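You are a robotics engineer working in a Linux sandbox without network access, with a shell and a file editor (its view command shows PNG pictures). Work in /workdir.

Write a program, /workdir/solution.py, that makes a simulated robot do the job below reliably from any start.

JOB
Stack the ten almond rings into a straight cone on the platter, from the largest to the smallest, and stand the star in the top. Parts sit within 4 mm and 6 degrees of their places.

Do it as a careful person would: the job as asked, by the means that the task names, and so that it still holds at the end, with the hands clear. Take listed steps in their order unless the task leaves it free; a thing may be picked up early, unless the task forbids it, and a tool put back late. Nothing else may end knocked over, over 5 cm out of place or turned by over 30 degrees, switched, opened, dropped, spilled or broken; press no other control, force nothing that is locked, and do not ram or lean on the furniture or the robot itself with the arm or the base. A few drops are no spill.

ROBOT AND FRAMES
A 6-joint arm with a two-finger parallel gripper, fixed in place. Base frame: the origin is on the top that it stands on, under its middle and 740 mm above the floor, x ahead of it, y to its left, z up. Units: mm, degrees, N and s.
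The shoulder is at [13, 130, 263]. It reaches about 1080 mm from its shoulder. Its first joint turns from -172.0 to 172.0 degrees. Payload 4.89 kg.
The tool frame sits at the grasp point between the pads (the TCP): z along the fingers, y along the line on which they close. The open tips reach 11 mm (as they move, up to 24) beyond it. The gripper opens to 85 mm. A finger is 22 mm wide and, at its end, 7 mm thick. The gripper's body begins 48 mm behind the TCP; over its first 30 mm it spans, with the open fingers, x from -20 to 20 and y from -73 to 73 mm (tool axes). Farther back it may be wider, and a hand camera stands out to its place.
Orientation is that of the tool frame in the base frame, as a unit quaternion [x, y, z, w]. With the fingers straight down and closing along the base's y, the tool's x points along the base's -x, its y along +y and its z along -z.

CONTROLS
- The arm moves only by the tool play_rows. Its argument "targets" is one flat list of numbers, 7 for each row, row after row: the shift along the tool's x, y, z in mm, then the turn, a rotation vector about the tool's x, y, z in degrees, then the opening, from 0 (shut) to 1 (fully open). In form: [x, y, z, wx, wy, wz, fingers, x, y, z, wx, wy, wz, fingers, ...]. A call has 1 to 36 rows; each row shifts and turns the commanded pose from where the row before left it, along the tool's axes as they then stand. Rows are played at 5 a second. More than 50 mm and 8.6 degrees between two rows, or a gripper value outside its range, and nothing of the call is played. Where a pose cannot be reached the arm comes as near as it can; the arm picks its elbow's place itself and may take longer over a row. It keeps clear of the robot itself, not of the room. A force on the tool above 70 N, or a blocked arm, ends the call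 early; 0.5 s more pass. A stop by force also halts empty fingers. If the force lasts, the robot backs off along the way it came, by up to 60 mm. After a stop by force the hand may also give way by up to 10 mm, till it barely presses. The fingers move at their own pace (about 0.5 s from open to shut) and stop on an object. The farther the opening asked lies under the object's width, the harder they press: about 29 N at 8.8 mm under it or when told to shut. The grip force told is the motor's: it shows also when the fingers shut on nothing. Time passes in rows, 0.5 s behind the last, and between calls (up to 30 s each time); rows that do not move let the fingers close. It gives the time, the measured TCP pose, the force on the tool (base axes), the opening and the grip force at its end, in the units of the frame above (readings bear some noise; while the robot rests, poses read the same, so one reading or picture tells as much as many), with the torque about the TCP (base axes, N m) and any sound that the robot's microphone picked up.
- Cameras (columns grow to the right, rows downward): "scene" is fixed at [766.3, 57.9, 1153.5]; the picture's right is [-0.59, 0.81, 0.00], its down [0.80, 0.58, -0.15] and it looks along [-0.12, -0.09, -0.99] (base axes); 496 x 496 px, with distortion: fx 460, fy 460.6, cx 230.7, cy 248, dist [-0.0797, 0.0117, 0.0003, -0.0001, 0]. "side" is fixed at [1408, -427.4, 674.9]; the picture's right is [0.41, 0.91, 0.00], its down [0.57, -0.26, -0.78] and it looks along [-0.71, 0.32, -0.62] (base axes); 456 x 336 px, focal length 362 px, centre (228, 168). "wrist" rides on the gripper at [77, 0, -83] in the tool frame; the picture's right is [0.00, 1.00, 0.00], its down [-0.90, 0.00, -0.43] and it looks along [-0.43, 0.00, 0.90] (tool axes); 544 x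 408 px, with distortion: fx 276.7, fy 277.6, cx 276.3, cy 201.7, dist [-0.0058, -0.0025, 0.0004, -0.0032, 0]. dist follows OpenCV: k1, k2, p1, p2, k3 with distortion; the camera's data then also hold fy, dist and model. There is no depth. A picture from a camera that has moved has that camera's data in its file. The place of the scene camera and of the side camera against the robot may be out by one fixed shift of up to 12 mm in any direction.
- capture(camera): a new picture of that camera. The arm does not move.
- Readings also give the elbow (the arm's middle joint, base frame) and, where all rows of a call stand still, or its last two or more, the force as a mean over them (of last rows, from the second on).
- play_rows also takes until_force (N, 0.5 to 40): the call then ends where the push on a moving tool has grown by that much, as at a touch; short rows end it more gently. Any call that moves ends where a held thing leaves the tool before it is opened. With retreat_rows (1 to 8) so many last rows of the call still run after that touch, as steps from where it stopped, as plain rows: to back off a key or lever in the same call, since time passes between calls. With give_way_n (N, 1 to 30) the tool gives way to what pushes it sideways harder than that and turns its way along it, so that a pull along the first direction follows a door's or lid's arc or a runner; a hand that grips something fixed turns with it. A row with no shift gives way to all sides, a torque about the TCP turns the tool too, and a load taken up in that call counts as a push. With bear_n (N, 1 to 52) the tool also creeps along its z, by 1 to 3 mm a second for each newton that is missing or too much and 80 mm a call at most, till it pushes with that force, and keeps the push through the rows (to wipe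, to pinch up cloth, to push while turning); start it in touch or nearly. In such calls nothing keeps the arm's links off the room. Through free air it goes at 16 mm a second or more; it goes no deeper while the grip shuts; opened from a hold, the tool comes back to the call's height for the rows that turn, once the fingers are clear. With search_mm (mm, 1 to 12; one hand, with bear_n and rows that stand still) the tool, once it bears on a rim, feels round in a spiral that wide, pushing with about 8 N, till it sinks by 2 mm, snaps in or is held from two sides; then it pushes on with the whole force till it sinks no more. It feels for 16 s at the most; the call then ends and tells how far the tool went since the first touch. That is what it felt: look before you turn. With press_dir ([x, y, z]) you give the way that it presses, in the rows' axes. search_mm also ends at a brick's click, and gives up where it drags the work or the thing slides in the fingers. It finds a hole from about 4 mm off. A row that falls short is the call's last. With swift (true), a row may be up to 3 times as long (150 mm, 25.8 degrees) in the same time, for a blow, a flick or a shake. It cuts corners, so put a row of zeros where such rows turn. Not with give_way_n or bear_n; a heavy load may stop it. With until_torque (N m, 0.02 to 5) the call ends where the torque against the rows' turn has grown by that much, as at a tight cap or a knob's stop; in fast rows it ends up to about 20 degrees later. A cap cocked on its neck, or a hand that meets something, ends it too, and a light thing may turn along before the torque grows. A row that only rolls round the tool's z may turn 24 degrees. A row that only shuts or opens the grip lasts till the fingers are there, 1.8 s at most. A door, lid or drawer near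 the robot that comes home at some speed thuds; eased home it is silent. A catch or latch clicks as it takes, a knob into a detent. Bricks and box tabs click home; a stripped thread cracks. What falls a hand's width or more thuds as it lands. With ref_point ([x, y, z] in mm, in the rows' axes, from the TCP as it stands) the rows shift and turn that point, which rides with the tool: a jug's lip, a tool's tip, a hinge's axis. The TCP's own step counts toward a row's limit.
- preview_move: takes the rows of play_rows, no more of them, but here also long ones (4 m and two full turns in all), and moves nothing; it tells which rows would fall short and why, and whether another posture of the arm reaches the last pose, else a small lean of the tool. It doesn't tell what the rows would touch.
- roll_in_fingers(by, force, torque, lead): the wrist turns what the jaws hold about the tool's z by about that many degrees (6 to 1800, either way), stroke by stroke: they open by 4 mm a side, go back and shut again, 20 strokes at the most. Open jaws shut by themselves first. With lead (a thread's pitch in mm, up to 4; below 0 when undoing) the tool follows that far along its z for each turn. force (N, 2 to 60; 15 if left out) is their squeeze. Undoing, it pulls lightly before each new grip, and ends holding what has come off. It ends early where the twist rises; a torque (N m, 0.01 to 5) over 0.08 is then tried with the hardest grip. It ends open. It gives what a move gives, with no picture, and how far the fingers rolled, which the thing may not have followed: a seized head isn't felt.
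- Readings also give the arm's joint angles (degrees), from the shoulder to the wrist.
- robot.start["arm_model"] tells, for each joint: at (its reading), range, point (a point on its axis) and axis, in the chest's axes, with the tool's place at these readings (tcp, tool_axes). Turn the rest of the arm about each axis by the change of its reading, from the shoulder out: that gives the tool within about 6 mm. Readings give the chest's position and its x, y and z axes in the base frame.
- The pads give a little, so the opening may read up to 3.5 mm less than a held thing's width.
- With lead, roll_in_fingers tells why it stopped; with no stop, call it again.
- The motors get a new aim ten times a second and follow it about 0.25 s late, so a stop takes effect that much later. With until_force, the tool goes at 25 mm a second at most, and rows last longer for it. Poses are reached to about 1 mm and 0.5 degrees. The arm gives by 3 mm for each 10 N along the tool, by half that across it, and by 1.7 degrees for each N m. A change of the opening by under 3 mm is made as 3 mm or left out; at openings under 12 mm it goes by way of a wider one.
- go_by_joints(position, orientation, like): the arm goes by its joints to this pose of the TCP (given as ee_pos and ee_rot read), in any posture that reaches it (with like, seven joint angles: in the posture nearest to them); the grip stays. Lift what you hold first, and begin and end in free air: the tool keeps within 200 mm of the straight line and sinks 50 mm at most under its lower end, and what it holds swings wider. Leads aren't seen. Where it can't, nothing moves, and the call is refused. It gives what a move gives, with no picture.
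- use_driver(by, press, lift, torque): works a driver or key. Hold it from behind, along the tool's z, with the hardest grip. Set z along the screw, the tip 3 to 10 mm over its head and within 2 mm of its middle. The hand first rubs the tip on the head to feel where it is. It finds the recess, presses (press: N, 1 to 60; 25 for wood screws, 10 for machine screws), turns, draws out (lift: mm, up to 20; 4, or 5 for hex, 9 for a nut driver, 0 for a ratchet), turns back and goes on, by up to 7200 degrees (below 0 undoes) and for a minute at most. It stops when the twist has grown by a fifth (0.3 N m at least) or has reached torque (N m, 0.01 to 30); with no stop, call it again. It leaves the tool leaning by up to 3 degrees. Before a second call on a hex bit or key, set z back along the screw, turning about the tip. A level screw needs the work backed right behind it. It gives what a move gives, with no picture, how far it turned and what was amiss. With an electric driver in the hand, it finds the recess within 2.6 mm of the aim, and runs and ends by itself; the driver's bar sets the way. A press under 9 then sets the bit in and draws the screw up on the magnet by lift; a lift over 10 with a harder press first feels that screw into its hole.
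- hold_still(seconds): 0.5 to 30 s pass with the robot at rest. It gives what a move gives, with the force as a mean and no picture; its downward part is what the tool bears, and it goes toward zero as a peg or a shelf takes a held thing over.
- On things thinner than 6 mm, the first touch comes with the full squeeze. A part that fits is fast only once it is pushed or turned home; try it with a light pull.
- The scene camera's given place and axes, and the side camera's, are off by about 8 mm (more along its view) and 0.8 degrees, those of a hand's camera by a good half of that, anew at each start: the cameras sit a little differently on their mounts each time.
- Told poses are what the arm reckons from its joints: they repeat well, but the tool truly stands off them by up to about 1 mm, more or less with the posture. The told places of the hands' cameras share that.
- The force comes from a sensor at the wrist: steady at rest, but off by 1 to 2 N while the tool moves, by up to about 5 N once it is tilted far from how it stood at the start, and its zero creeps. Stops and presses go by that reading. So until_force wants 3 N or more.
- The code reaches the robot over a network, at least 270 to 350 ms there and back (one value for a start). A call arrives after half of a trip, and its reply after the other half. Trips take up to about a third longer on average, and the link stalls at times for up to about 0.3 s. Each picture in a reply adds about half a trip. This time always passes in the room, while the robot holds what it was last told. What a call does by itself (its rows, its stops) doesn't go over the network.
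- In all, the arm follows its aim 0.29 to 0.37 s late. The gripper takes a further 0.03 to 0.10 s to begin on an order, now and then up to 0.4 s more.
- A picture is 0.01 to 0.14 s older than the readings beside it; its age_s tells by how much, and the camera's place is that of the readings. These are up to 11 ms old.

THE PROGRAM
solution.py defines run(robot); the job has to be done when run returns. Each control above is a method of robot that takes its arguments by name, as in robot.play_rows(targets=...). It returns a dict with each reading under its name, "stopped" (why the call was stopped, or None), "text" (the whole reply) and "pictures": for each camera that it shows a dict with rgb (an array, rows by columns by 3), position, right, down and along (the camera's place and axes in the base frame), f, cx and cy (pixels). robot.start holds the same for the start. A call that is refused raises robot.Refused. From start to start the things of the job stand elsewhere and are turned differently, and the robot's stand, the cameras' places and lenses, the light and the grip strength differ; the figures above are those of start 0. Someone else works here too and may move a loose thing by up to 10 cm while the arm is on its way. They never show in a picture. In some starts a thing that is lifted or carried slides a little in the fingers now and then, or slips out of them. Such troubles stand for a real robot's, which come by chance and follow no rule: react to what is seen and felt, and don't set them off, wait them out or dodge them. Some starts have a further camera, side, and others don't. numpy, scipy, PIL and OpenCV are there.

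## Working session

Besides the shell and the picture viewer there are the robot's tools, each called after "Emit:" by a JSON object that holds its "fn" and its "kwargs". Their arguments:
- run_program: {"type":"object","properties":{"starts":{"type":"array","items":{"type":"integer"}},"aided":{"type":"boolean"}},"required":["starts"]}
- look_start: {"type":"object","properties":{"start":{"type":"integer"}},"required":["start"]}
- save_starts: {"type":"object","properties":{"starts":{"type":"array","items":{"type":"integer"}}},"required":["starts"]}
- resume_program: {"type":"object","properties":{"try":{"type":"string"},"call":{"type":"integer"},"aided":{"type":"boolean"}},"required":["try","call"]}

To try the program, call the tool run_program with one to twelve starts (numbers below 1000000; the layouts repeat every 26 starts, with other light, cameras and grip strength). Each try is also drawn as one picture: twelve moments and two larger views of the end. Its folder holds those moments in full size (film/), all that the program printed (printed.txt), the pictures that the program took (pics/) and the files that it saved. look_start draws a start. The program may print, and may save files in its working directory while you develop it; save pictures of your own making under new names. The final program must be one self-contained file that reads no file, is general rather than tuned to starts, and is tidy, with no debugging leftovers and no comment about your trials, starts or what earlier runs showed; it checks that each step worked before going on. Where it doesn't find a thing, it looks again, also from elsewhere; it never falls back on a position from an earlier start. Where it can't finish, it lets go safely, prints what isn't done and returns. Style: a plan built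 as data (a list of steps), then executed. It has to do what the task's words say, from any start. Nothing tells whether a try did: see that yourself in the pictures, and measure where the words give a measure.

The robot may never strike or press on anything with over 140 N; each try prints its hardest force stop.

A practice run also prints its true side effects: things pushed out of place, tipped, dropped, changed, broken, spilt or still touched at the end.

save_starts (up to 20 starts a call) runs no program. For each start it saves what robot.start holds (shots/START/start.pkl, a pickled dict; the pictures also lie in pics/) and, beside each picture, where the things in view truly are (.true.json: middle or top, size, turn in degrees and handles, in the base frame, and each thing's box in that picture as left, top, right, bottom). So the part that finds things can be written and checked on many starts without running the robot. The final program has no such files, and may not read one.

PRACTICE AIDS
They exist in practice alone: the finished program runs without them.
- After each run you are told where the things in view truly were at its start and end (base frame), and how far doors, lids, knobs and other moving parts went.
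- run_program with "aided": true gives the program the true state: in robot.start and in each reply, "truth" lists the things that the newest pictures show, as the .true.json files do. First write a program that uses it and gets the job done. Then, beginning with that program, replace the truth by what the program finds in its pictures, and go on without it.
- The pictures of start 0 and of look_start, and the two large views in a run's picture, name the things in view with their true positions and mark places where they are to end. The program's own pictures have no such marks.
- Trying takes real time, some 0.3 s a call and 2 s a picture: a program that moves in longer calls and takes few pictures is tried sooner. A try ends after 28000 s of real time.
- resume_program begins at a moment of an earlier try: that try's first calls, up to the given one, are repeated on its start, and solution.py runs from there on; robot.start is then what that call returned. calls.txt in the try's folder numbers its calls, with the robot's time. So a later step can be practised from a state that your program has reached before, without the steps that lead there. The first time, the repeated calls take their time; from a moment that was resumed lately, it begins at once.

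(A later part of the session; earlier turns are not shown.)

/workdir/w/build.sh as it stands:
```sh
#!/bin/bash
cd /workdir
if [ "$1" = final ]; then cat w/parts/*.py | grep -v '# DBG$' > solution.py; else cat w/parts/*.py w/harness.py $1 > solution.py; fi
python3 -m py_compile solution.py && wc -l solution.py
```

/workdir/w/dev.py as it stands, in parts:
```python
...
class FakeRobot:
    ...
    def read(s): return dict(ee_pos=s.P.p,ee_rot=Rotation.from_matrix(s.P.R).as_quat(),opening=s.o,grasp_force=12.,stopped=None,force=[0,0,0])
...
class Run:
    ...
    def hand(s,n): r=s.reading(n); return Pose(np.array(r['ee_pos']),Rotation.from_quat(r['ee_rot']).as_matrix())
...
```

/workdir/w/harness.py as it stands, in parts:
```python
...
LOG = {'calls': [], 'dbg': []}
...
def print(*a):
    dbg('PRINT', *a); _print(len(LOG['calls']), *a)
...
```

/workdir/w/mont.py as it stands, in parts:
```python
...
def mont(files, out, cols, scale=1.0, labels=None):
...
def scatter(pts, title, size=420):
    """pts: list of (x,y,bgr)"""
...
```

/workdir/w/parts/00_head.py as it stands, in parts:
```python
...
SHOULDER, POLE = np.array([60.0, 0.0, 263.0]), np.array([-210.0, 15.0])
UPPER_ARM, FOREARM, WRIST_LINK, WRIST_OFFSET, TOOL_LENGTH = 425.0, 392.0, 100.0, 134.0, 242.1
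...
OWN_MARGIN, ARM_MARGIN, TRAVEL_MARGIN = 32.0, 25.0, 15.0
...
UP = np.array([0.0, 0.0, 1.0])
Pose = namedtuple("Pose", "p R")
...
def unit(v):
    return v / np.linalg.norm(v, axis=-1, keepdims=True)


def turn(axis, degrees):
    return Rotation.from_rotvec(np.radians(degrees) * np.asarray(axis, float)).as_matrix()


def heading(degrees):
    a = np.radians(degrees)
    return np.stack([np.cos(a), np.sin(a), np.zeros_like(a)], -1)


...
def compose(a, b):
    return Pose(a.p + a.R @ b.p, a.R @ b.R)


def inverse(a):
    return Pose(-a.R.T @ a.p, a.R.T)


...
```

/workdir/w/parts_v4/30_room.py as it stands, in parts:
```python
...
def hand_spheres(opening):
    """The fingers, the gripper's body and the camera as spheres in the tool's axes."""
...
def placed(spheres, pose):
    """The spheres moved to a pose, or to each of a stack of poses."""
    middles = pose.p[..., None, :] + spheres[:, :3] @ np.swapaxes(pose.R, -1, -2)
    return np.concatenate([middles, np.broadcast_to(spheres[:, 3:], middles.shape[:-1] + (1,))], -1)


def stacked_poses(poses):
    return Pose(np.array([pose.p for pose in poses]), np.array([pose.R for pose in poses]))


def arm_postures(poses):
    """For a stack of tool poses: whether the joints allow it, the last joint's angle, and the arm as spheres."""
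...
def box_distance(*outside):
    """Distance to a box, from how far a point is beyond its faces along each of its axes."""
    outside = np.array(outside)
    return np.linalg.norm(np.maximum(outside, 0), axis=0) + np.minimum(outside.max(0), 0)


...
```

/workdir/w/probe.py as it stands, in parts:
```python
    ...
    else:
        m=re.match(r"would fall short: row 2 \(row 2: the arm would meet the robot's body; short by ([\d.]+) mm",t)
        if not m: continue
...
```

View /workdir/w/o.png

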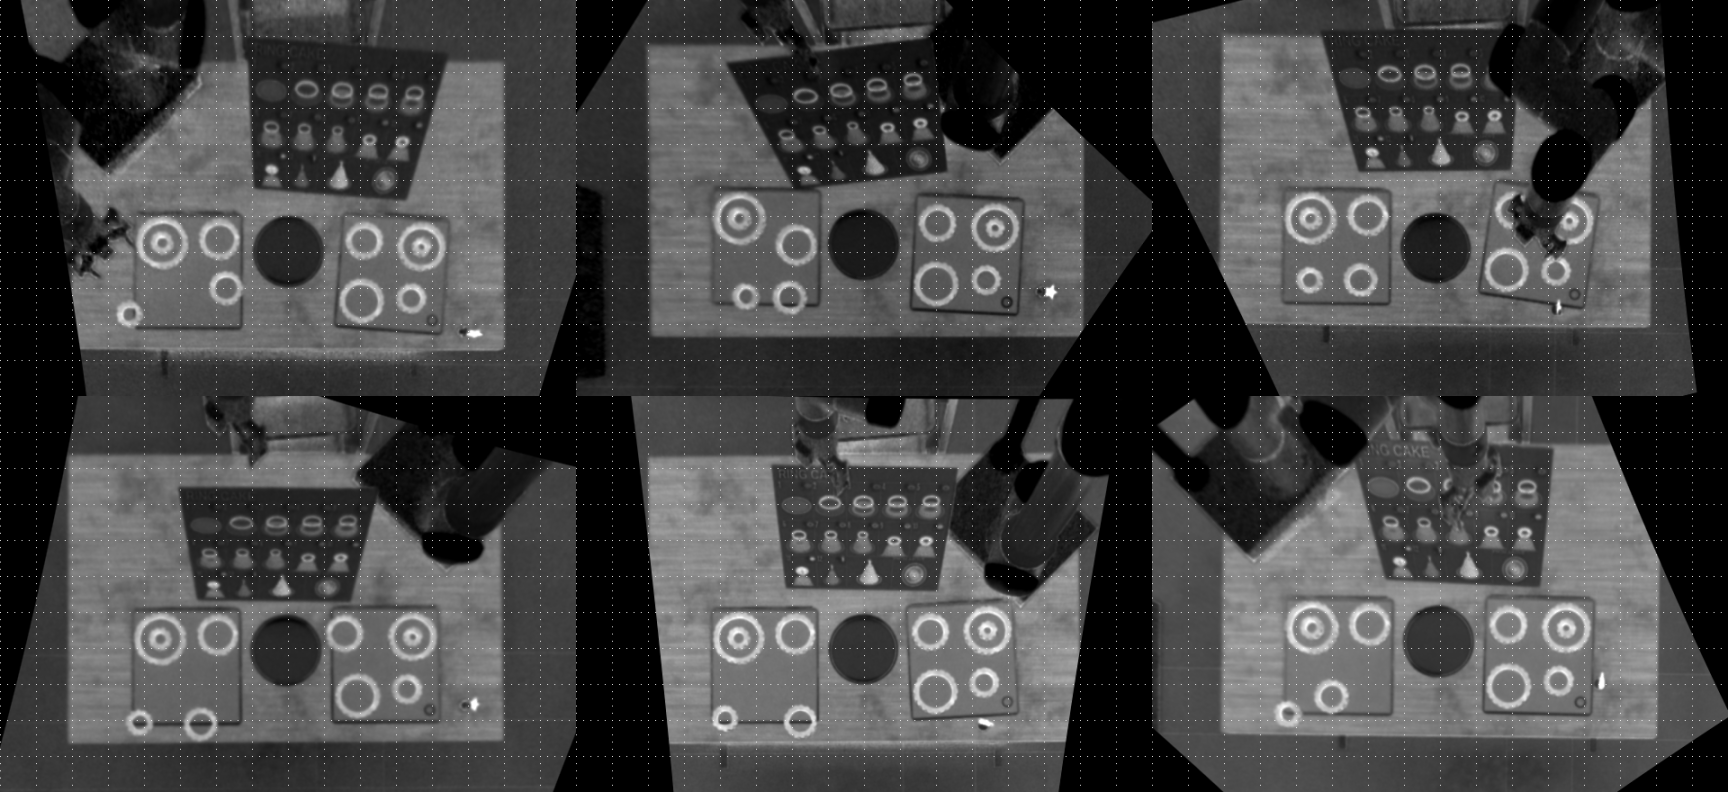

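```bash
cd /workdir/w && cat > t51.py <<'E'
exec(open('dev.py').read())
def joints(poses):
    along = poses.R[..., 2]; wrist = poses.p - TOOL_LENGTH * along; reach = wrist - SHOULDER; radius = np.hypot(reach[:, 0], reach[:, 1])
    swivel = np.degrees(np.arctan2(reach[:, 1], reach[:, 0]) - np.arcsin(np.minimum(WRIST_OFFSET / radius, 1)))
    out, side = heading(swivel), heading(swivel + 90); link = unit(np.cross(along, side) + 1e-9); knuckle = wrist - WRIST_LINK * link - WRIST_OFFSET * side
    dot=lambda a,b:(a*b).sum(-1)
    ahead, above = dot(knuckle - SHOULDER, out), knuckle[:, 2] - SHOULDER[2]
    bend = np.arccos(np.clip((ahead ** 2 + above ** 2 - UPPER_ARM ** 2 - FOREARM ** 2) / (2 * UPPER_ARM * FOREARM), -1, 1))
    lean = np.arctan2(ahead, above) - np.arctan2(FOREARM * np.sin(bend), UPPER_ARM + FOREARM * np.cos(bend))
    lean, bend = np.degrees(lean), np.degrees(bend); flex = lean + bend - np.degrees(np.arctan2(-link[:, 2], dot(link, out)))
    return np.column_stack([swivel,lean,bend,flex,np.degrees(np.arccos(dot(along,side))),arm_postures(poses)[1]]),knuckle,wrist
if __name__=='__main__':
  for s,ns in (('90',(38,44,80)),('220',(42,))):
    r=Run(s)
    for n in ns:
        h=r.hand(n-1); P=[]
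        for row in np.reshape(r.calls[n-1][1]['targets'],(-1,7)): h=compose(h,Pose(row[:3],turn(row[3:6],1))); P.append(h)
        J,K,W=joints(stacked_poses(P)); print([l for l in r.calls[n-1][2]['text'].split('\n') if 'row' in l],r.calls[n-1][2]['joint angles'])
        al,roll,up,lo=arm_postures(stacked_poses(P))
        for k in range(len(P))[-5:]: print(k+1,P[k].p,J[k].round(),K[k].round(),W[k].round(),'pole %.0f'%(np.linalg.norm(lo[k,:,:2]-POLE,axis=1)-lo[k,:,3]).min())
E
python3 t51.py; python3 -c "
import pickle;s=pickle.load(open('/workdir/shots/12/start.pkl','rb'));print({k:v for k,v in s.items() if k not in('pictures','text')})"
```

```text
["out of reach, approached as far as the arm can: row 10 (row 10: the arm would meet the robot's body; short by 13.0 mm and 7.0 degrees)"] [-109.3, -11.9, 0.0, 146.5, 108.1, 60.7, -135.3]
8 [ 246.09 -270.82  170.19] [-105.   -7.  142.  108.   62. -138.] [   3. -219.  405.] [ 110. -338.  359.] pole 223
9 [ 237.32 -260.52  170.14] [-109.  -12.  146.  108.   61. -136.] [  -4. -182.  403.] [  94. -311.  358.] pole 218
10 [ 228.55 -250.22  170.1 ] [-114.  -17.  150.  107.   60. -134.] [  -5. -146.  402.] [  80. -283.  358.] pole 200
11 [ 219.77 -239.93  170.06] [-120.  -25.  154.  104.   59. -132.] [  -3. -109.  401.] [  68. -254.  358.] pole 180
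12 [ 219.77 -239.93  170.06] [-120.  -25.  154.  104.   59. -132.] [  -3. -109.  401.] [  68. -254.  358.] pole 180
["out of reach, approached as far as the arm can: row 10 (row 10: the arm would meet the robot's body; short by 12.0 mm and 6.0 degrees)"] [-109.9, -12.5, 0.0, 147.0, 108.0, 60.3, -135.3]
8 [ 246.12 -270.79  170.04] [-105.   -6.  142.  108.   62. -138.] [   2. -219.  405.] [ 110. -338.  358.] pole 223
9 [ 237.4  -260.5   170.04] [-109.  -11.  146.  108.   61. -136.] [  -4. -183.  403.] [  94. -311.  358.] pole 218
10 [ 228.67 -250.21  170.05] [-114.  -17.  150.  107.   60. -134.] [  -5. -146.  402.] [  80. -283.  358.] pole 200
11 [ 219.95 -239.93  170.06] [-120.  -25.  154.  104.   59. -132.] [  -3. -109.  401.] [  68. -254.  358.] pole 181
12 [ 219.95 -239.93  170.06] [-120.  -25.  154.  104.   59. -132.] [  -3. -109.  401.] [  68. -254.  358.] pole 181
["out of reach, approached as far as the arm can: row 10 (row 10: the arm would meet the robot's body; short by 13.0 mm and 7.0 degrees)"] [-109.1, -11.3, 0.0, 146.3, 108.2, 60.5, -135.8]
8 [ 246.08 -270.64  170.25] [-105.   -7.  142.  108.   62. -138.] [   2. -219.  405.] [ 110. -338.  358.] pole 223
9 [ 237.35 -260.43  170.18] [-109.  -12.  146.  108.   61. -136.] [  -4. -183.  403.] [  94. -311.  358.] pole 218
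10 [ 228.61 -250.22  170.12] [-114.  -17.  150.  107.   60. -134.] [  -6. -146.  402.] [  80. -283.  358.] pole 200
11 [ 219.88 -240.02  170.06] [-120.  -25.  154.  104.   59. -132.] [  -3. -109.  401.] [  68. -254.  358.] pole 181
12 [ 219.88 -240.02  170.06] [-120.  -25.  154.  104.   59. -132.] [  -3. -109.  401.] [  68. -254.  358.] pole 181
["out of reach, approached as far as the arm can: row 10 (row 10: the arm would meet the robot's body; short by 13.0 mm and 7.0 degrees)"] [-109.1, -11.1, 0.0, 146.2, 108.3, 60.6, -135.9]
8 [ 245.14 -270.97  169.89] [-105.   -6.  142.  107.   62. -139.] [   2. -219.  405.] [ 108. -338.  358.] pole 223
9 [ 236.39 -260.69  169.94] [-109.  -12.  146.  108.   61. -136.] [  -4. -182.  403.] [  92. -311.  358.] pole 218
10 [ 227.64 -250.41  170.  ] [-114.  -17.  150.  107.   60. -134.] [  -6. -145.  402.] [  79. -283.  358.] pole 199
11 [ 218.89 -240.14  170.06] [-120.  -25.  154.  104.   59. -132.] [  -3. -108.  401.] [  67. -254.  358.] pole 180
12 [ 218.89 -240.14  170.06] [-120.  -25.  154.  104.   59. -132.] [  -3. -108.  401.] [  67. -254.  358.] pole 180
{'stopped': None, 't': 0.0, 'ee_pos': [432.3, -351.6, 263.2], 'ee_rot': [0.0, 1.0, 0.0, 0.0], 'force': [0.0, 0.0, 0.0], 'moment': [0.0, 0.0, 0.0], 'opening': 85.2, 'grasp_force': 0.0, 'joint angles': [-58.6, 6.2, 0.0, 111.1, 117.3, 90.0, -58.6], 'elbow': [90.0, -35.9, 685.9], 'chest position': [-0.0, -0.1, 262.9], 'chest axes': [[1.0, 0.0, 0.0], [0.0, 1.0, 0.0], [0.0, 0.0, 1.0]], 'arm_model': {'at': [-58.55, 6.23, 0.0, 111.12, 117.35, 89.97, -58.55], 'range': [[-170.0, 170.0], [-95.0, 112.0], [0.0, 0.0], [2.0, 164.0], [-66.0, 273.0], [-170.0, 170.0], [-175.0, 175.0]], 'point': [[60.0, 0.0, 0.0], [177.7, 72.0, 0.0], [177.7, 72.0, 0.0], [90.0, -35.7, 422.5], [271.7, -332.7, 242.4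], [380.0, -266.5, 242.4], [432.2, -351.8, 142.4]], 'axis': [[0.0, 0.0, 1.0], [0.8531, 0.5217, 0.0], [0.0, 0.0, 0.0], [0.8531, 0.5217, 0.0], [-0.8531, -0.5217, 0.0], [-0.5217, 0.8531, 0.0], [0.0004, 0.0002, -1.0]], 'slides': [False, False, False, False, False, False, False], 'tcp': [432.3, -351.7, 0.4], 'tool_axes': [[-1.0, 0.0, -0.0004], [0.0, 1.0, 0.0002], [0.0004, 0.0002, -1.0]]}}
```

```bash
cd /workdir/w && cat > dprev.py <<'E'
def fk(j):
    sw,lean,bend,flex,j5,roll=j; out,side=heading(sw),heading(sw+90); r=np.radians
    elbow=SHOULDER+UPPER_ARM*(np.sin(r(lean))*out+np.cos(r(lean))*UP); kn=elbow+FOREARM*(np.sin(r(lean+bend))*out+np.cos(r(lean+bend))*UP)
    a=r(lean+bend-flex); link=np.cos(a)*out-np.sin(a)*UP; wrist=kn+WRIST_OFFSET*side+WRIST_LINK*link
    along=np.cos(r(j5))*side+np.sin(r(j5))*np.cross(side,link); X=turn(along,roll)@-link
    return Pose(wrist+TOOL_LENGTH*along,np.column_stack([X,np.cross(along,X),along]))
def dev_run(robot):
    import re
    rng=np.random.default_rng(1); j0=np.delete(np.array(robot.start['joint angles']),2)
    P0=Pose(np.array(robot.start['ee_pos']),Rotation.from_quat(robot.start['ee_rot']).as_matrix()); res=[]
    while len(res)<700:
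        sw=rng.uniform(-150,130); bend=rng.uniform(110,162); lean=rng.uniform(-45,35); a=rng.uniform(-60,75)
        j1=np.array([sw,lean,bend,lean+bend-a,rng.uniform(45,135),rng.uniform(-165,165)])
        if fk(j1).p[2]<15: continue
        mid=np.array([j1[0],10,100,110,90,j1[5]])
        J=np.vstack([np.linspace(j0,mid,11)[1:],np.linspace(mid,j1,27)[1:]]); last=P0; rows=[]
        for j in J:
            p=fk(j); c=compose(inverse(last),p); rows+=[*c.p,*Rotation.from_matrix(c.R).as_rotvec(degrees=True),1.0]; last=p
        try: t=robot._r.preview_move(targets=[float(x) for x in rows])['text']
        except robot.Refused as e: t='refused '+str(e)
        res.append((J,t))
    LOG['res']=res
E
python3 - <<'E'
exec(open('/workdir/w/t51.py').read().split("if __name__")[0]); exec(open('/workdir/w/dprev.py').read())
print(joints(stacked_poses([fk([-50,5,120,100,70,40.])]))[0])
E
./build.sh w/dprev.py
```

```text
[[-50.   5. 120. 100.  70.  40.]]
1590 solution.py
```

Emit:
{"fn": "run_program", "kwargs": {"starts": [142], "aided": true}}

```text
start 142: the program ran to its end; ended at 267 s after 700 calls; force stops 0; side effects: none; picture: runs/021_start142/film.png
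truly, at the start (base frame, mm): red rimmed platter middle [599.0, -3.0, 7.0], turned 45.0 degrees; almond ring middle [336.0, -230.0, 10.0], turned 45.0 degrees; almond ring middle [845.0, 266.0, 10.0], turned 78.0 degrees; almond ring middle [834.0, 45.0, 10.0], turned 115.0 degrees; almond ring middle [440.0, -112.0, 10.0], turned 156.0 degrees; almond ring middle [723.0, 167.0, 10.0], turned -171.0 degrees; almond ring middle [548.0, -193.0, 10.0], turned -47.0 degrees; almond ring middle [925.0, 146.0, 10.0], turned -97.0 degrees; almond ring middle [412.0, -431.0, 10.0], turned 53.0 degrees; almond ring middle [336.0, -230.0, 10.0], turned -19.0 degrees; almond ring middle [845.0, 266.0, 10.0], turned 14.0 degrees; star topper middle [1105.0, 190.0, 19.0], turned 155.0 degrees; lined cookie sheet middle [438.0, -233.0, 7.0], turned 45.0 degrees
truly, at the end (base frame, mm): red rimmed platter middle [599.0, -3.0, 7.0], turned 45.0 degrees; almond ring middle [336.0, -230.0, 10.0], turned 45.0 degrees; almond ring middle [845.0, 266.0, 10.0], turned 78.0 degrees; almond ring middle [834.0, 45.0, 10.0], turned 115.0 degrees; almond ring middle [440.0, -112.0, 10.0], turned 156.0 degrees; almond ring middle [723.0, 167.0, 10.0], turned -171.0 degrees; almond ring middle [548.0, -193.0, 10.0], turned -47.0 degrees; almond ring middle [925.0, 146.0, 10.0], turned -97.0 degrees; almond ring middle [412.0, -431.0, 10.0], turned 53.0 degrees; almond ring middle [336.0, -230.0, 10.0], turned -19.0 degrees; almond ring middle [845.0, 266.0, 10.0], turned 14.0 degrees; star topper middle [1105.0, 190.0, 19.0], turned 155.0 degrees; lined cookie sheet middle [438.0, -233.0, 7.0], turned 45.0 degrees
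```

```bash
cd /workdir/w && cat > t52.py <<'E'
exec(open('/workdir/w/t51.py').read().split("if __name__")[0]); exec(open('/workdir/w/dprev.py').read())
import re,collections
L=pickle.load(open(sorted(glob.glob('/workdir/runs/*_start142/log.pkl'))[-1],'rb')); R=L['res']
print(collections.Counter(re.sub(r'[-\d.]+','#',t)[:110] for J,t in R).most_common(8))
OK=[];BAD=[]
for J,t in R:
    if t.startswith('refused'): continue
    m=re.search(r'row (\d+)',t); k=int(m.group(1))-1 if m and 'fall short' in t else len(J)
    OK+=list(J[10:k])
    if 10<=k<len(J): BAD.append((J[k],t))
def feats(J):
    P=stacked_poses([fk(j) for j in J]); al,roll,up,lo=arm_postures(P); hs=placed(hand_spheres(85),P); hs=hs[:,hand_spheres(85)[:,3]>0]
    gap=lambda a,b:(np.linalg.norm(a[:,:,None,:3]-b[:,None,:,:3],axis=-1)-a[:,:,None,3]-b[:,None,:,3]).min((1,2))
    pole=lambda a:(np.linalg.norm(a[...,:2]-POLE,axis=-1)-a[...,3]).min(1)
    return al&(gap(hs,up)>OWN_MARGIN),np.column_stack([gap(hs,up),gap(lo[:,21:],up),gap(hs,lo[:,5:19]),pole(up),pole(lo[:,:5]),pole(lo[:,5:]),pole(hs)]),P
al,F,P=feats([b[0] for b in BAD]); print(len(BAD),'bad; predicted ok:',al.sum())
print('joints | hand-upper wrist-upper hand-fore pole:up elbow low hand')
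for k in np.flatnonzero(al)[:70]: print(BAD[k][0].round().astype(int),F[k].round().astype(int),P.p[k].round().astype(int),BAD[k][1].split(': ')[2][:30])
al2,F2,_=feats(OK); print(len(OK),'ok; predicted bad',(~al2).sum(),'min feats',F2.min(0).round())
pickle.dump((OK,BAD),open('prev.pkl','wb'))
E
python3 t52.py
```

```text
[('every row is in reach', 407), ('would fall short: row #, #, #, #, #, #, #, #, #, #, #, #, #, #, #, #, #, #, #, #, #, #, #, #, #, #, #, #, #, #', 35), ('would fall short: row #, #, #, #, #, #, #, #, #, #, #, #, #, #, #, #, #, #, #, #, #, #, #, #, #, #, #, #, # (r', 26), ("would fall short: row # (row #: the arm would meet the robot's body; short by # mm and # degrees; no clear pos", 23), ('would fall short: row #, #, #, #, #, #, #, #, #, #, #, #, #, #, #, #, #, #, #, #, #, #, #, #, #, #, # (row #: ', 22), ("would fall short: row #, #, #, #, # (row #: the arm would meet the robot's body; short by # mm and # degrees; ", 17), ('would fall short: row #, #, #, #, #, #, #, #, #, #, #, #, #, #, #, #, #, #, #, #, #, #, #, #, #, #, #, # (row ', 15), ("would fall short: row #, #, #, #, #, #, #, # (row #: the arm would meet the robot's body; short by # mm and # ", 13)]
188 bad; predicted ok: 115
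joints | hand-upper wrist-upper hand-fore pole:up elbow low hand
[119   1 135 153  68 155] [276 168  98 105 102 108 206] [-353  274  218] the arm would meet the robot's
[-109   10  138  114   70  100] [158 150 111 198 201 219 445] [ 192 -292  104] the arm would meet the robot's
[120   2 108  95  81  77] [299 262 116 107 103 184 218] [-298  273  298] the arm would meet the robot's
[-114    0  122  129  116   35] [302 223 109 198 211 210 395] [-105 -432  281] the arm would meet the robot's
[-107  -13  120   86   79 -121] [186 232 116 198 249 221 429] [ 148 -331  309] the arm would meet the robot's
[ 117    9  144  107  123 -158] [102 125 107  69  59  95 151] [-19 153 123] the arm would meet the robot's
[ 81 -14 107  58 101 -54] [183 270  81  68  91 227 266] [ 10 246 405] the arm would meet the robot's
[-113   -5  116   80   86 -138] [195 244 117 198 225 213 386] [  86 -324  286] the arm would meet the robot's
[ 110   -4  113  123   89 -135] [364 250 111  87 115 204 307] [-235  421  348] the arm would meet the robot's
[ 78 -14 125 126 119 152] [313 210 108  70  83 225 374] [132 409 359] the arm would meet the robot's
[100  -7 116 138  80  93] [348 243 105  73 108 222 323] [-199  485  396] the arm would meet the robot's
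[ -92   16  133   94  118 -120] [113 178 108 198 237 255 330] [  72 -200  131] the arm would meet the robot's
[ 99  -7 137 126  88 123] [202 157 110  72 107 175 229] [-130  305  185] the arm would meet the robot's
[-111    0  127  128   97    0] [243 202 111 198 211 215 417] [   4 -424  215] the arm would meet the robot's
[112  12 153 136 108  25] [ 84  71 109  60  50  83 101] [-57 136  51] the arm would meet the robot's
[ 71 -17 126 144 117  84] [314 205 105  72  71 218 372] [185 433 418] the arm would meet the robot's
[ 93   7 144  95 106 109] [ 40 123 114  68  73 199 149] [-11 101 129] the arm would meet the robot's
[ 63 -17 113 110  97 111] [324 251 115  59  50 205 439] [160 425 424] the arm would meet the robot's
[-113   -4  119  107   95   46] [270 232 116 198 222 213 408] [  12 -407  271] the arm would meet the robot's
[-29  20 150 112  86  76] [ 62  90 114 198 350 368 377] [189 103  63] the arm would meet the robot's
[  74  -16  125  151   85 -129] [312 211 100  73  78 222 360] [ 46 513 427] the arm would meet the robot's
[-110   21  141  195  127  156] [205 142  76 198 208 226 412] [-112 -431  185] the arm would meet the robot's
[-109   -4  126   96  105 -157] [204 210 115 198 221 218 347] [  31 -299  229] the arm would meet the robot's
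[122   2 108 109  91 128] [360 261 115 111 106 179 263] [-303  337  311] the arm would meet the robot's
[  89  -10  144  105  116 -115] [ 77 121 111  67  99 180 251] [ 33 188 170] the arm would meet the robot's
[ 70 -17 109  55  98   4] [177 265 106  71  70 217 274] [ 32 223 402] the arm would meet the robot's
[ 90 -11 114 100  89 153] [303 247 116  67 102 228 341] [-77 389 342] the arm would meet the robot's
[-106   -9  129   74  103  -30] [ 83 199  91 198 233 221 320] [  88 -189  249] the arm would meet the robot's
[ 71 -16 129  80  88 128] [102 200 117  72  70 218 249] [-11 233 265] the arm would meet the robot's
[ 72 -16 106  85  93  35] [278 268 117  73  72 219 350] [ 57 375 425] the arm would meet the robot's
[ 89 -12 108  71  94 157] [230 264 114  67 103 228 276] [-50 292 373] the arm would meet the robot's
[  43   -5  154  117  121 -130] [ 43  66 108 114 104 206 353] [156 104 121] the arm would meet the robot's
[-108  -12  113  127   57   78] [362 250 107 198 246 220 457] [ 170 -532  468] the arm would meet the robot's
[122   3 107 118  94  21] [351 264 113 110 100 179 260] [-317  380  332] the arm would meet the robot's
[ 64 -17 107  76  95 107] [236 265 115  62  54 208 367] [ 90 325 407] the arm would meet the robot's
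[-109   -7  124  115   79   87] [254 215 112 198 229 219 465] [ 104 -426  268] the arm would meet the robot's
[ 73 -17 131  99  68  27] [172 188 114  74  76 221 268] [-74 326 265] the arm would meet the robot's
[109  -3 149 134  59 -39] [120  94 105  87 107  95  98] [-268  153  138] the arm would meet the robot's
[ 98  -7 107 109  75 -11] [324 263 113  72 105 223 315] [-198  438  402] the arm would meet the robot's
[ 86 -12 134  93  99 -96] [ 99 173 116  66  96 225 237] [-21 217 210] the arm would meet the robot's
[124   9 102 108  90  70] [383 273 115  77  67 172 302] [-347  356  303] the arm would meet the robot's
[-113   -6  116  122   78  157] [357 242 110 198 227 213 464] [  44 -507  338] the arm would meet the robot's
[ 118    1  128  126  114 -162] [294 197 110 101 104 139 244] [-156  340  219] the arm would meet the robot's
[  72  -17  130  150   93 -116] [296 190 102  74  75 220 356] [ 86 477 381] the arm would meet the robot's
[ 122    4  112  104   83 -131] [315 252 115 105  95 178 238] [-311  275  263] the arm would meet the robot's
[114  -2 109 114  88  37] [344 260 114  94 112 200 268] [-267  389  345] the arm would meet the robot's
[107  -4 117 105  85 -96] [272 239 115  83 107 208 257] [-206  334  279] the arm would meet the robot's
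[  78  -14  128  140   81 -104] [305 198 105  70  82 225 363] [-11 475 345] the arm would meet the robot's
[ 70 -17 112 105 104  84] [307 252 115  71  71 218 413] [122 407 418] the arm would meet the robot's
[  75  -15  122  152   63 -122] [321 225  97  72  78 223 365] [-49 536 478] the arm would meet the robot's
[-113    4  129  134   91  132] [296 195 108 198 202 212 462] [  12 -440  183] the arm would meet the robot's
[ 71 -16 136  83  72  30] [ 71 168 115  73  71 219 215] [-85 224 232] the arm would meet the robot's
[ 80  27 142 114  94  63] [ 71 135 114  68 201 277 195] [-32 150  35] the arm would meet the robot's
[-112   -8  107   97   75   97] [321 265 115 198 236 214 471] [  85 -463  388] the arm would meet the robot's
[-110   16  103  134   79  -14] [368 273 106 198 201 219 569] [  12 -643  276] the arm would meet the robot's
[114  -1 123 108  90 158] [271 218 115  95 107 168 217] [-209  278  220] the arm would meet the robot's
[-99  24 142 136 114 -79] [130 130 108 198 245 263 346] [  56 -249   32] the arm would meet the robot's
[101  -6 108  72  99 143] [224 264 112  74 107 221 238] [-90 280 348] the arm would meet the robot's
[ 88 -11 120  39 108  97] [ 81 241  90  66  96 229 166] [  3 108 379] the arm would meet the robot's
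[117   0 116 128  66 -21] [328 241 107 100 105 181 251] [-369  338  317] the arm would meet the robot's
[  88  -11  116   63   88 -149] [145 246 113  66 100 229 237] [-74 213 331] the arm would meet the robot's
[ 81 -14 121 122  92  -6] [275 227 112  68  90 227 362] [  3 448 354] the arm would meet the robot's
[  92  -11  115   90   97 -149] [248 245 116  67 106 227 326] [-56 331 322] the arm would meet the robot's
[ 79 -14 126 122  79 135] [283 206 111  69  85 226 370] [-41 426 308] the arm would meet the robot's
[ 88 -11 113 103  77 127] [312 250 114  67  98 228 338] [-118  411  361] the arm would meet the robot's
[  71  -17  112   66  115 -111] [197 258 100  72  72 218 356] [110 246 396] the arm would meet the robot's
[-107   23  142  136  122  -64] [139 133  94 198 221 239 306] [ -10 -250   49] the arm would meet the robot's
[111  -3 111  87  76 -50] [268 257 116  89 112 205 211] [-249  268  312] the arm would meet the robot's
[ 76 -16 112 110  95 -54] [331 252 115  71  85 224 393] [ 49 442 417] the arm would meet the robot's
[ 92 -10 112 130  68 -44] [362 254 107  68 103 227 352] [-184  496  446] the arm would meet the robot's
13784 ok; predicted bad 378 min feats [  4.  22.   7. -33. -58. -24. -23.]
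```

```bash
cd /workdir/w && cat > t53.py <<'E'
exec(open('/workdir/w/t52.py').read().split("al,F,P=")[0])
OK=[];BAD=[]
for J,t in R:
    if t.startswith('refused'): continue
    m=re.search(r'row (\d+)',t); k=int(m.group(1))-1 if m and 'fall short' in t else len(J)
    OK+=list(J[:k])
    if k<len(J): BAD.append(J[k])
OK=np.array(OK);BAD=np.array(BAD); _,Fo,Po=feats(OK); _,Fb,Pb=feats(BAD)
far=(Fb[:,0]>60)
a=scatter([(j[0],j[1],(0,160,0)) for j in OK]+[(j[0],j[1],(0,0,255)) for j in BAD[far]],'swivel/lean',700)
b=scatter([(j[2],f[0],(0,160,0)) for j,f in zip(OK,Fo) if abs(j[0]+20)<70]+[(j[2],f[0],(0,0,255)) for j,f in zip(BAD,Fb) if abs(j[0]+20)<70],'bend/hand-upper',700)
mont([a,b],'o.png',2)
for j,f,p in zip(BAD,Fb,Pb.p):
    if abs(j[0]+20)<70: print(j.round(),f[:3].round(),p.round())
print([t for J,t in R if J[-1][0]<-120][:3])
E
python3 t53.py
```

```text
[('every row is in reach', 407), ('would fall short: row #, #, #, #, #, #, #, #, #, #, #, #, #, #, #, #, #, #, #, #, #, #, #, #, #, #, #, #, #, #', 35), ('would fall short: row #, #, #, #, #, #, #, #, #, #, #, #, #, #, #, #, #, #, #, #, #, #, #, #, #, #, #, #, # (r', 26), ("would fall short: row # (row #: the arm would meet the robot's body; short by # mm and # degrees; no clear pos", 23), ('would fall short: row #, #, #, #, #, #, #, #, #, #, #, #, #, #, #, #, #, #, #, #, #, #, #, #, #, #, # (row #: ', 22), ("would fall short: row #, #, #, #, # (row #: the arm would meet the robot's body; short by # mm and # degrees; ", 17), ('would fall short: row #, #, #, #, #, #, #, #, #, #, #, #, #, #, #, #, #, #, #, #, #, #, #, #, #, #, #, # (row ', 15), ("would fall short: row #, #, #, #, #, #, #, # (row #: the arm would meet the robot's body; short by # mm and # ", 13)]
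[ -7. -22. 143.  72.  78. -25.] [  3. 133. 115.] [141. 178. 223.]
[  43.  -20.  122.   98.   74. -121.] [217. 222. 115.] [159. 367. 341.]
[  -8.  -18.  145.   88.   92. -116.] [ 21. 121. 117.] [186. 108. 179.]
[ 27. -32. 134.  62. 111. 137.] [ 17. 182. 101.] [118.  83. 305.]
[ 38. -21. 134. 155.  61. 153.] [280. 174.  96.] [245. 459. 414.]
[ 44. -11. 143.  77. 113. 158.] [  7. 134. 107.] [ 94.  88. 208.]
[-17. -10. 135.  66.  83. -66.] [ 24. 176. 115.] [196. 129. 246.]
[-69. -20. 153. 101. 127.  87.] [  5.  72. 103.] [  92. -119.  177.]
[-28. -19. 142.  79. 105. -99.] [ -3. 139. 111.] [180.  16. 215.]
[-29.  20. 150. 112.  86.  76.] [ 62.  90. 114.] [189. 103.  63.]
[  49.  -18.  147.  103.  122. -150.] [ 88. 108. 107.] [173. 137. 194.]
[-76. -13. 160. 179.  83.  72.] [131.  17.  86.] [ 297. -278.  195.]
[-18. -14. 139.  70. 117. -64.] [  6. 157.  71.] [163. -10. 246.]
[   7.  -15.  138.   76.   83. -116.] [  9. 158. 116.] [147. 175. 222.]
[-85. -13. 139.  77.  78. -78.] [ 23. 152. 116.] [255. -86. 214.]
[-54.   2. 148. 100. 121. 132.] [ 25. 104. 107.] [138. -91. 139.]
[  43.   -5.  154.  117.  121. -130.] [ 43.  66. 108.] [156. 104. 121.]
[ 35. -23. 114.  44. 120.  73.] [141. 256.  82.] [166.  92. 428.]
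[-14. -33. 160. 112. 103.  73.] [ 17.  29. 115.] [196.  47. 132.]
[ -1. -39. 155.  87.  58. -91.] [  2.  63. 114.] [135. 261. 194.]
[-56.  -2. 139.  71.  71.  17.] [ 11. 158. 114.] [286.  49. 219.]
[-71. -29. 160. 137.  55.  22.] [ 71.  24. 103.] [ 385. -110.  190.]
[-24. -23. 139.  74.  84. 116.] [ 15. 156. 116.] [220. 104. 236.]
[-28. -30. 156. 103.  66. -54.] [ -0.  53. 113.] [266. 155. 157.]
[ 42.  -5. 132.  57.  83. 163.] [ 27. 193. 112.] [ 14. 181. 275.]
[ 21.   2. 151. 108. 116. -38.] [28. 83. 90.] [152.  66. 113.]
[-58. -16. 154.  96.  63.  -4.] [ -7.  66. 114.] [304.  69. 153.]
[ 32. -28. 118.  82.  60. 137.] [255. 239. 114.] [150. 354. 419.]
[-67. -20. 129.  54.  76.  20.] [ 30. 203. 112.] [270.  -8. 315.]
[  4. -24. 146.  82. 106. 154.] [  7. 118. 112.] [143.  72. 202.]
[ 48.  -5. 161. 210.  90.   3.] [93. 16. 71.] [212. 374. 272.]
[ -79.  -21.  141.   74.  105. -122.] [  5. 147. 110.] [146. -79. 231.]
[  9.  -2. 148.  86. 112.  19.] [ -4. 106. 109.] [115.  50. 166.]
[  2.  29. 162. 184. 132.  88.] [70.  7. 80.] [272. -19.  58.]
[-14.  18. 152. 127. 113. -64.] [ 31.  73. 108.] [186.   9.  50.]
[-25. -29. 145.  87.  98. -84.] [ 10. 122. 116.] [208.  41. 206.]
[ 19. -24. 157. 109. 126. -38.] [11. 49. 71.] [184.  33. 166.]
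[  34.  -23.  141.  117.  118. -147.] [162. 139. 110.] [278. 173. 258.]
[-22.  -6. 147.  88.  82. -64.] [ 15. 110. 116.] [191. 129. 157.]
[ 23.  34. 162. 236.  87. -10.] [47. 12. 56.] [338. 275. 117.]
[  36.   -2.  151.  107.  126. -138.] [ 43.  81. 105.] [165.  67. 137.]
[-85. -34. 159. 117.  65. 103.] [ 56.  31. 110.] [ 308. -129.  157.]
[-80. -29. 153.  98.  60. -16.] [  2.  76. 113.] [334. -70. 187.]
[  21.   27.  144.  107.  112. -150.] [ 35. 124. 113.] [135.  77.  66.]
[  43.  -20.  130.  118.  104. -123.] [227. 188. 114.] [269. 296. 305.]
[-22. -36. 143.  52.  59.  89.] [ 20. 119. 109.] [164. 238. 290.]
[ 38. -21. 122.  89. 113.  60.] [192. 225. 110.] [263. 206. 347.]
[ 16.   8. 151. 103.  92.  42.] [ 21.  87. 116.] [ 83. 139.  99.]
[-63.  -6. 161. 206.  52.  92.] [101.  15.  69.] [ 464. -170.  289.]
[ 21.   1. 160. 194.  75. 125.] [119.  21.  77.] [315. 308. 179.]
[ 43. -19. 124. 115. 107.  50.] [250. 212. 114.] [291. 303. 345.]
[ 23. -19. 161. 191. 101.  46.] [118.  14.  82.] [346. 220. 275.]
[ -74.   23.  134.  109.  115. -124.] [137. 175. 111.] [ 152. -212.   74.]
[-65. -40. 161. 166.  99. -12.] [93. 13. 95.] [ 274. -233.  289.]
[-47.  29. 146. 119. 110. -70.] [ 30. 109. 112.] [169. -43.  33.]
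[ -25.  -20.  142.   78.  104. -156.] [ 22. 137. 112.] [178.  30. 214.]
[ -77.  -40.  145.   82.   92. -149.] [  7. 120. 116.] [205. -71. 222.]
[-89. -30. 140.  82.  89. 105.] [ 15. 146. 117.] [ 202. -124.  234.]
[-16. -38. 143.  82. 120. 128.] [ 16. 133. 103.] [187. -24. 265.]
["would fall short: row 7, 8, 9, 10, 11, 12, 13, 14, 15, 16, 17, 18, 19, 20, 21, 22, 23, 24, 25, 26, 27, 28, 29, 30, 31, 32, 33, 34, 35, 36 (row 7: the arm would meet the robot's body; short by 38.0 mm and 15.0 degrees; no clear posture reaches the last pose from here; it does with the tool turned by [-8.0, -20.0, 21.0] degrees about the base axes)", "would fall short: row 9, 10, 11, 12, 13, 14, 15, 16, 17, 18, 19, 20, 21, 22, 23, 24, 25, 26, 27, 28, 29, 30, 31, 32, 33, 34, 35, 36 (row 9: the arm would meet the robot's body; short by 9.0 mm and 2.0 degrees; no clear posture reaches the last pose from here; it does with the tool turned by [0.0, 12.0, 10.0] degrees about the base axes)", "would fall short: row 8, 9, 10, 11, 12, 13, 14, 15, 16, 17, 18, 19, 20, 21, 22, 23, 24, 25, 26, 27, 28, 29, 30, 31, 32, 33, 34, 35, 36 (row 8: the arm would meet the robot's body; short by 27.0 mm and 8.0 degrees; no clear posture reaches the last pose from here)"]
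```

View /workdir/w/o.png

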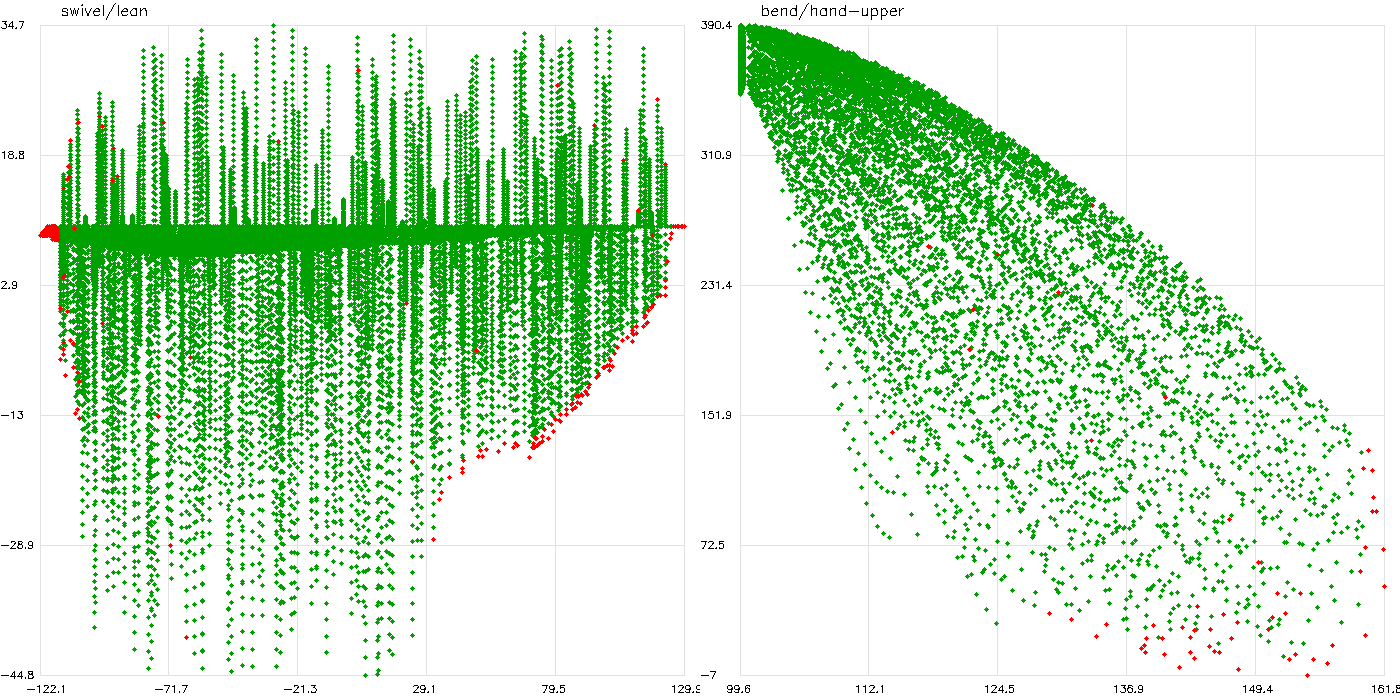

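```bash
cd /workdir/w && cat > t54.py <<'E'
exec(open('/workdir/w/t53.py').read().split("far=")[0])
lim=lambda J:(J[:,0]>-103)&(J[:,0]<118)&(J[:,1]>np.interp(J[:,0],[20,28,70,118],[-45,-15,-14,4]))&(J[:,2]<157.8)
ko=lim(OK)&(Fo[:,0]>32); kb=lim(BAD)&(Fb[:,0]>32)
print(ko.mean(),kb.sum())
S=hand_spheres(85); Ho=placed(S,Po)[ko]; Hb=placed(S,Pb)[kb]
for j,f,p in zip(BAD[kb],Fb[kb],Pb.p[kb]): print(j.round(),f[:3].round(),p.round())
near=np.linalg.norm(Ho[...,:2],axis=-1).min(1)<350; Ho=Ho[near]; best=[]
for x1 in range(90,200,10):
  for y1 in range(100,220,10):
    for z1 in range(40,200,20):
        d=lambda H:(box_distance(H[...,0]-x1,abs(H[...,1])-y1,H[...,2]-z1)-H[...,3]).min(1)
        do,db=d(Ho),d(Hb); best.append((np.sort(db)[-3]-np.sort(do)[2],x1,y1,z1,np.sort(do)[:6].round(),db.round()))
for b in sorted(best,key=lambda b:b[0])[:5]: print(b)
E
python3 t54.py
```

```text
[('every row is in reach', 407), ('would fall short: row #, #, #, #, #, #, #, #, #, #, #, #, #, #, #, #, #, #, #, #, #, #, #, #, #, #, #, #, #, #', 35), ('would fall short: row #, #, #, #, #, #, #, #, #, #, #, #, #, #, #, #, #, #, #, #, #, #, #, #, #, #, #, #, # (r', 26), ("would fall short: row # (row #: the arm would meet the robot's body; short by # mm and # degrees; no clear pos", 23), ('would fall short: row #, #, #, #, #, #, #, #, #, #, #, #, #, #, #, #, #, #, #, #, #, #, #, #, #, #, # (row #: ', 22), ("would fall short: row #, #, #, #, # (row #: the arm would meet the robot's body; short by # mm and # degrees; ", 17), ('would fall short: row #, #, #, #, #, #, #, #, #, #, #, #, #, #, #, #, #, #, #, #, #, #, #, #, #, #, #, # (row ', 15), ("would fall short: row #, #, #, #, #, #, #, # (row #: the arm would meet the robot's body; short by # mm and # ", 13)]
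0.9348621615028055 14
[ 117.    9.  144.  107.  123. -158.] [102. 125. 107.] [-19. 153. 123.]
[ -92.   16.  133.   94.  118. -120.] [113. 178. 108.] [  72. -200.  131.]
[112.  12. 153. 136. 108.  25.] [ 84.  71. 109.] [-57. 136.  51.]
[ 93.   7. 144.  95. 106. 109.] [ 40. 123. 114.] [-11. 101. 129.]
[-29.  20. 150. 112.  86.  76.] [ 62.  90. 114.] [189. 103.  63.]
[  43.   -5.  154.  117.  121. -130.] [ 43.  66. 108.] [156. 104. 121.]
[ 80.  27. 142. 114.  94.  63.] [ 71. 135. 114.] [-32. 150.  35.]
[-99.  24. 142. 136. 114. -79.] [130. 130. 108.] [  56. -249.   32.]
[-98.  22. 137. 126. 112. -79.] [145. 154. 111.] [  68. -259.   46.]
[  36.   -2.  151.  107.  126. -138.] [ 43.  81. 105.] [165.  67. 137.]
[106.  18. 138. 108. 101. -21.] [115. 154. 116.] [-74. 152.  75.]
[  21.   27.  144.  107.  112. -150.] [ 35. 124. 113.] [135.  77.  66.]
[ -98.   -2.  149.  123.  120. -150.] [113.  92. 108.] [  44. -203.  127.]
[ -74.   23.  134.  109.  115. -124.] [137. 175. 111.] [ 152. -212.   74.]
(np.float64(43.570326235105114), 160, 210, 100, array([-73., -59., -48., -44., -43., -43.]), array([-21.,  -9., -80., -18.,  -8., -16., -46., -11.,   1.,  -6., -38., -57.,  -4.,  -1.]))
(np.float64(43.784470849079554), 170, 210, 100, array([-73., -59., -48., -48., -44., -43.]), array([-21.,  -9., -80., -18., -10., -21., -46., -11.,   1.,  -8., -38., -60.,  -4.,  -1.]))
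(np.float64(44.65136823988051), 150, 200, 100, array([-66., -49., -44., -40., -39., -38.]), array([-21.,  -1., -77., -18.,  -2.,  -9., -43.,  -1.,  11.,  -5., -34., -47.,   6.,   1.]))
(np.float64(44.65136823988051), 160, 200, 100, array([-66., -49., -44., -40., -39., -38.]), array([-21.,  -1., -77., -18.,  -8., -16., -43.,  -1.,  11.,  -6., -34., -57.,   6.,   1.]))
(np.float64(45.579152679993626), 150, 210, 100, array([-73., -59., -48., -44., -43., -43.]), array([-21.,  -9., -80., -18.,  -2.,  -9., -46., -11.,   1.,  -5., -38., -47.,  -4.,  -1.]))
```

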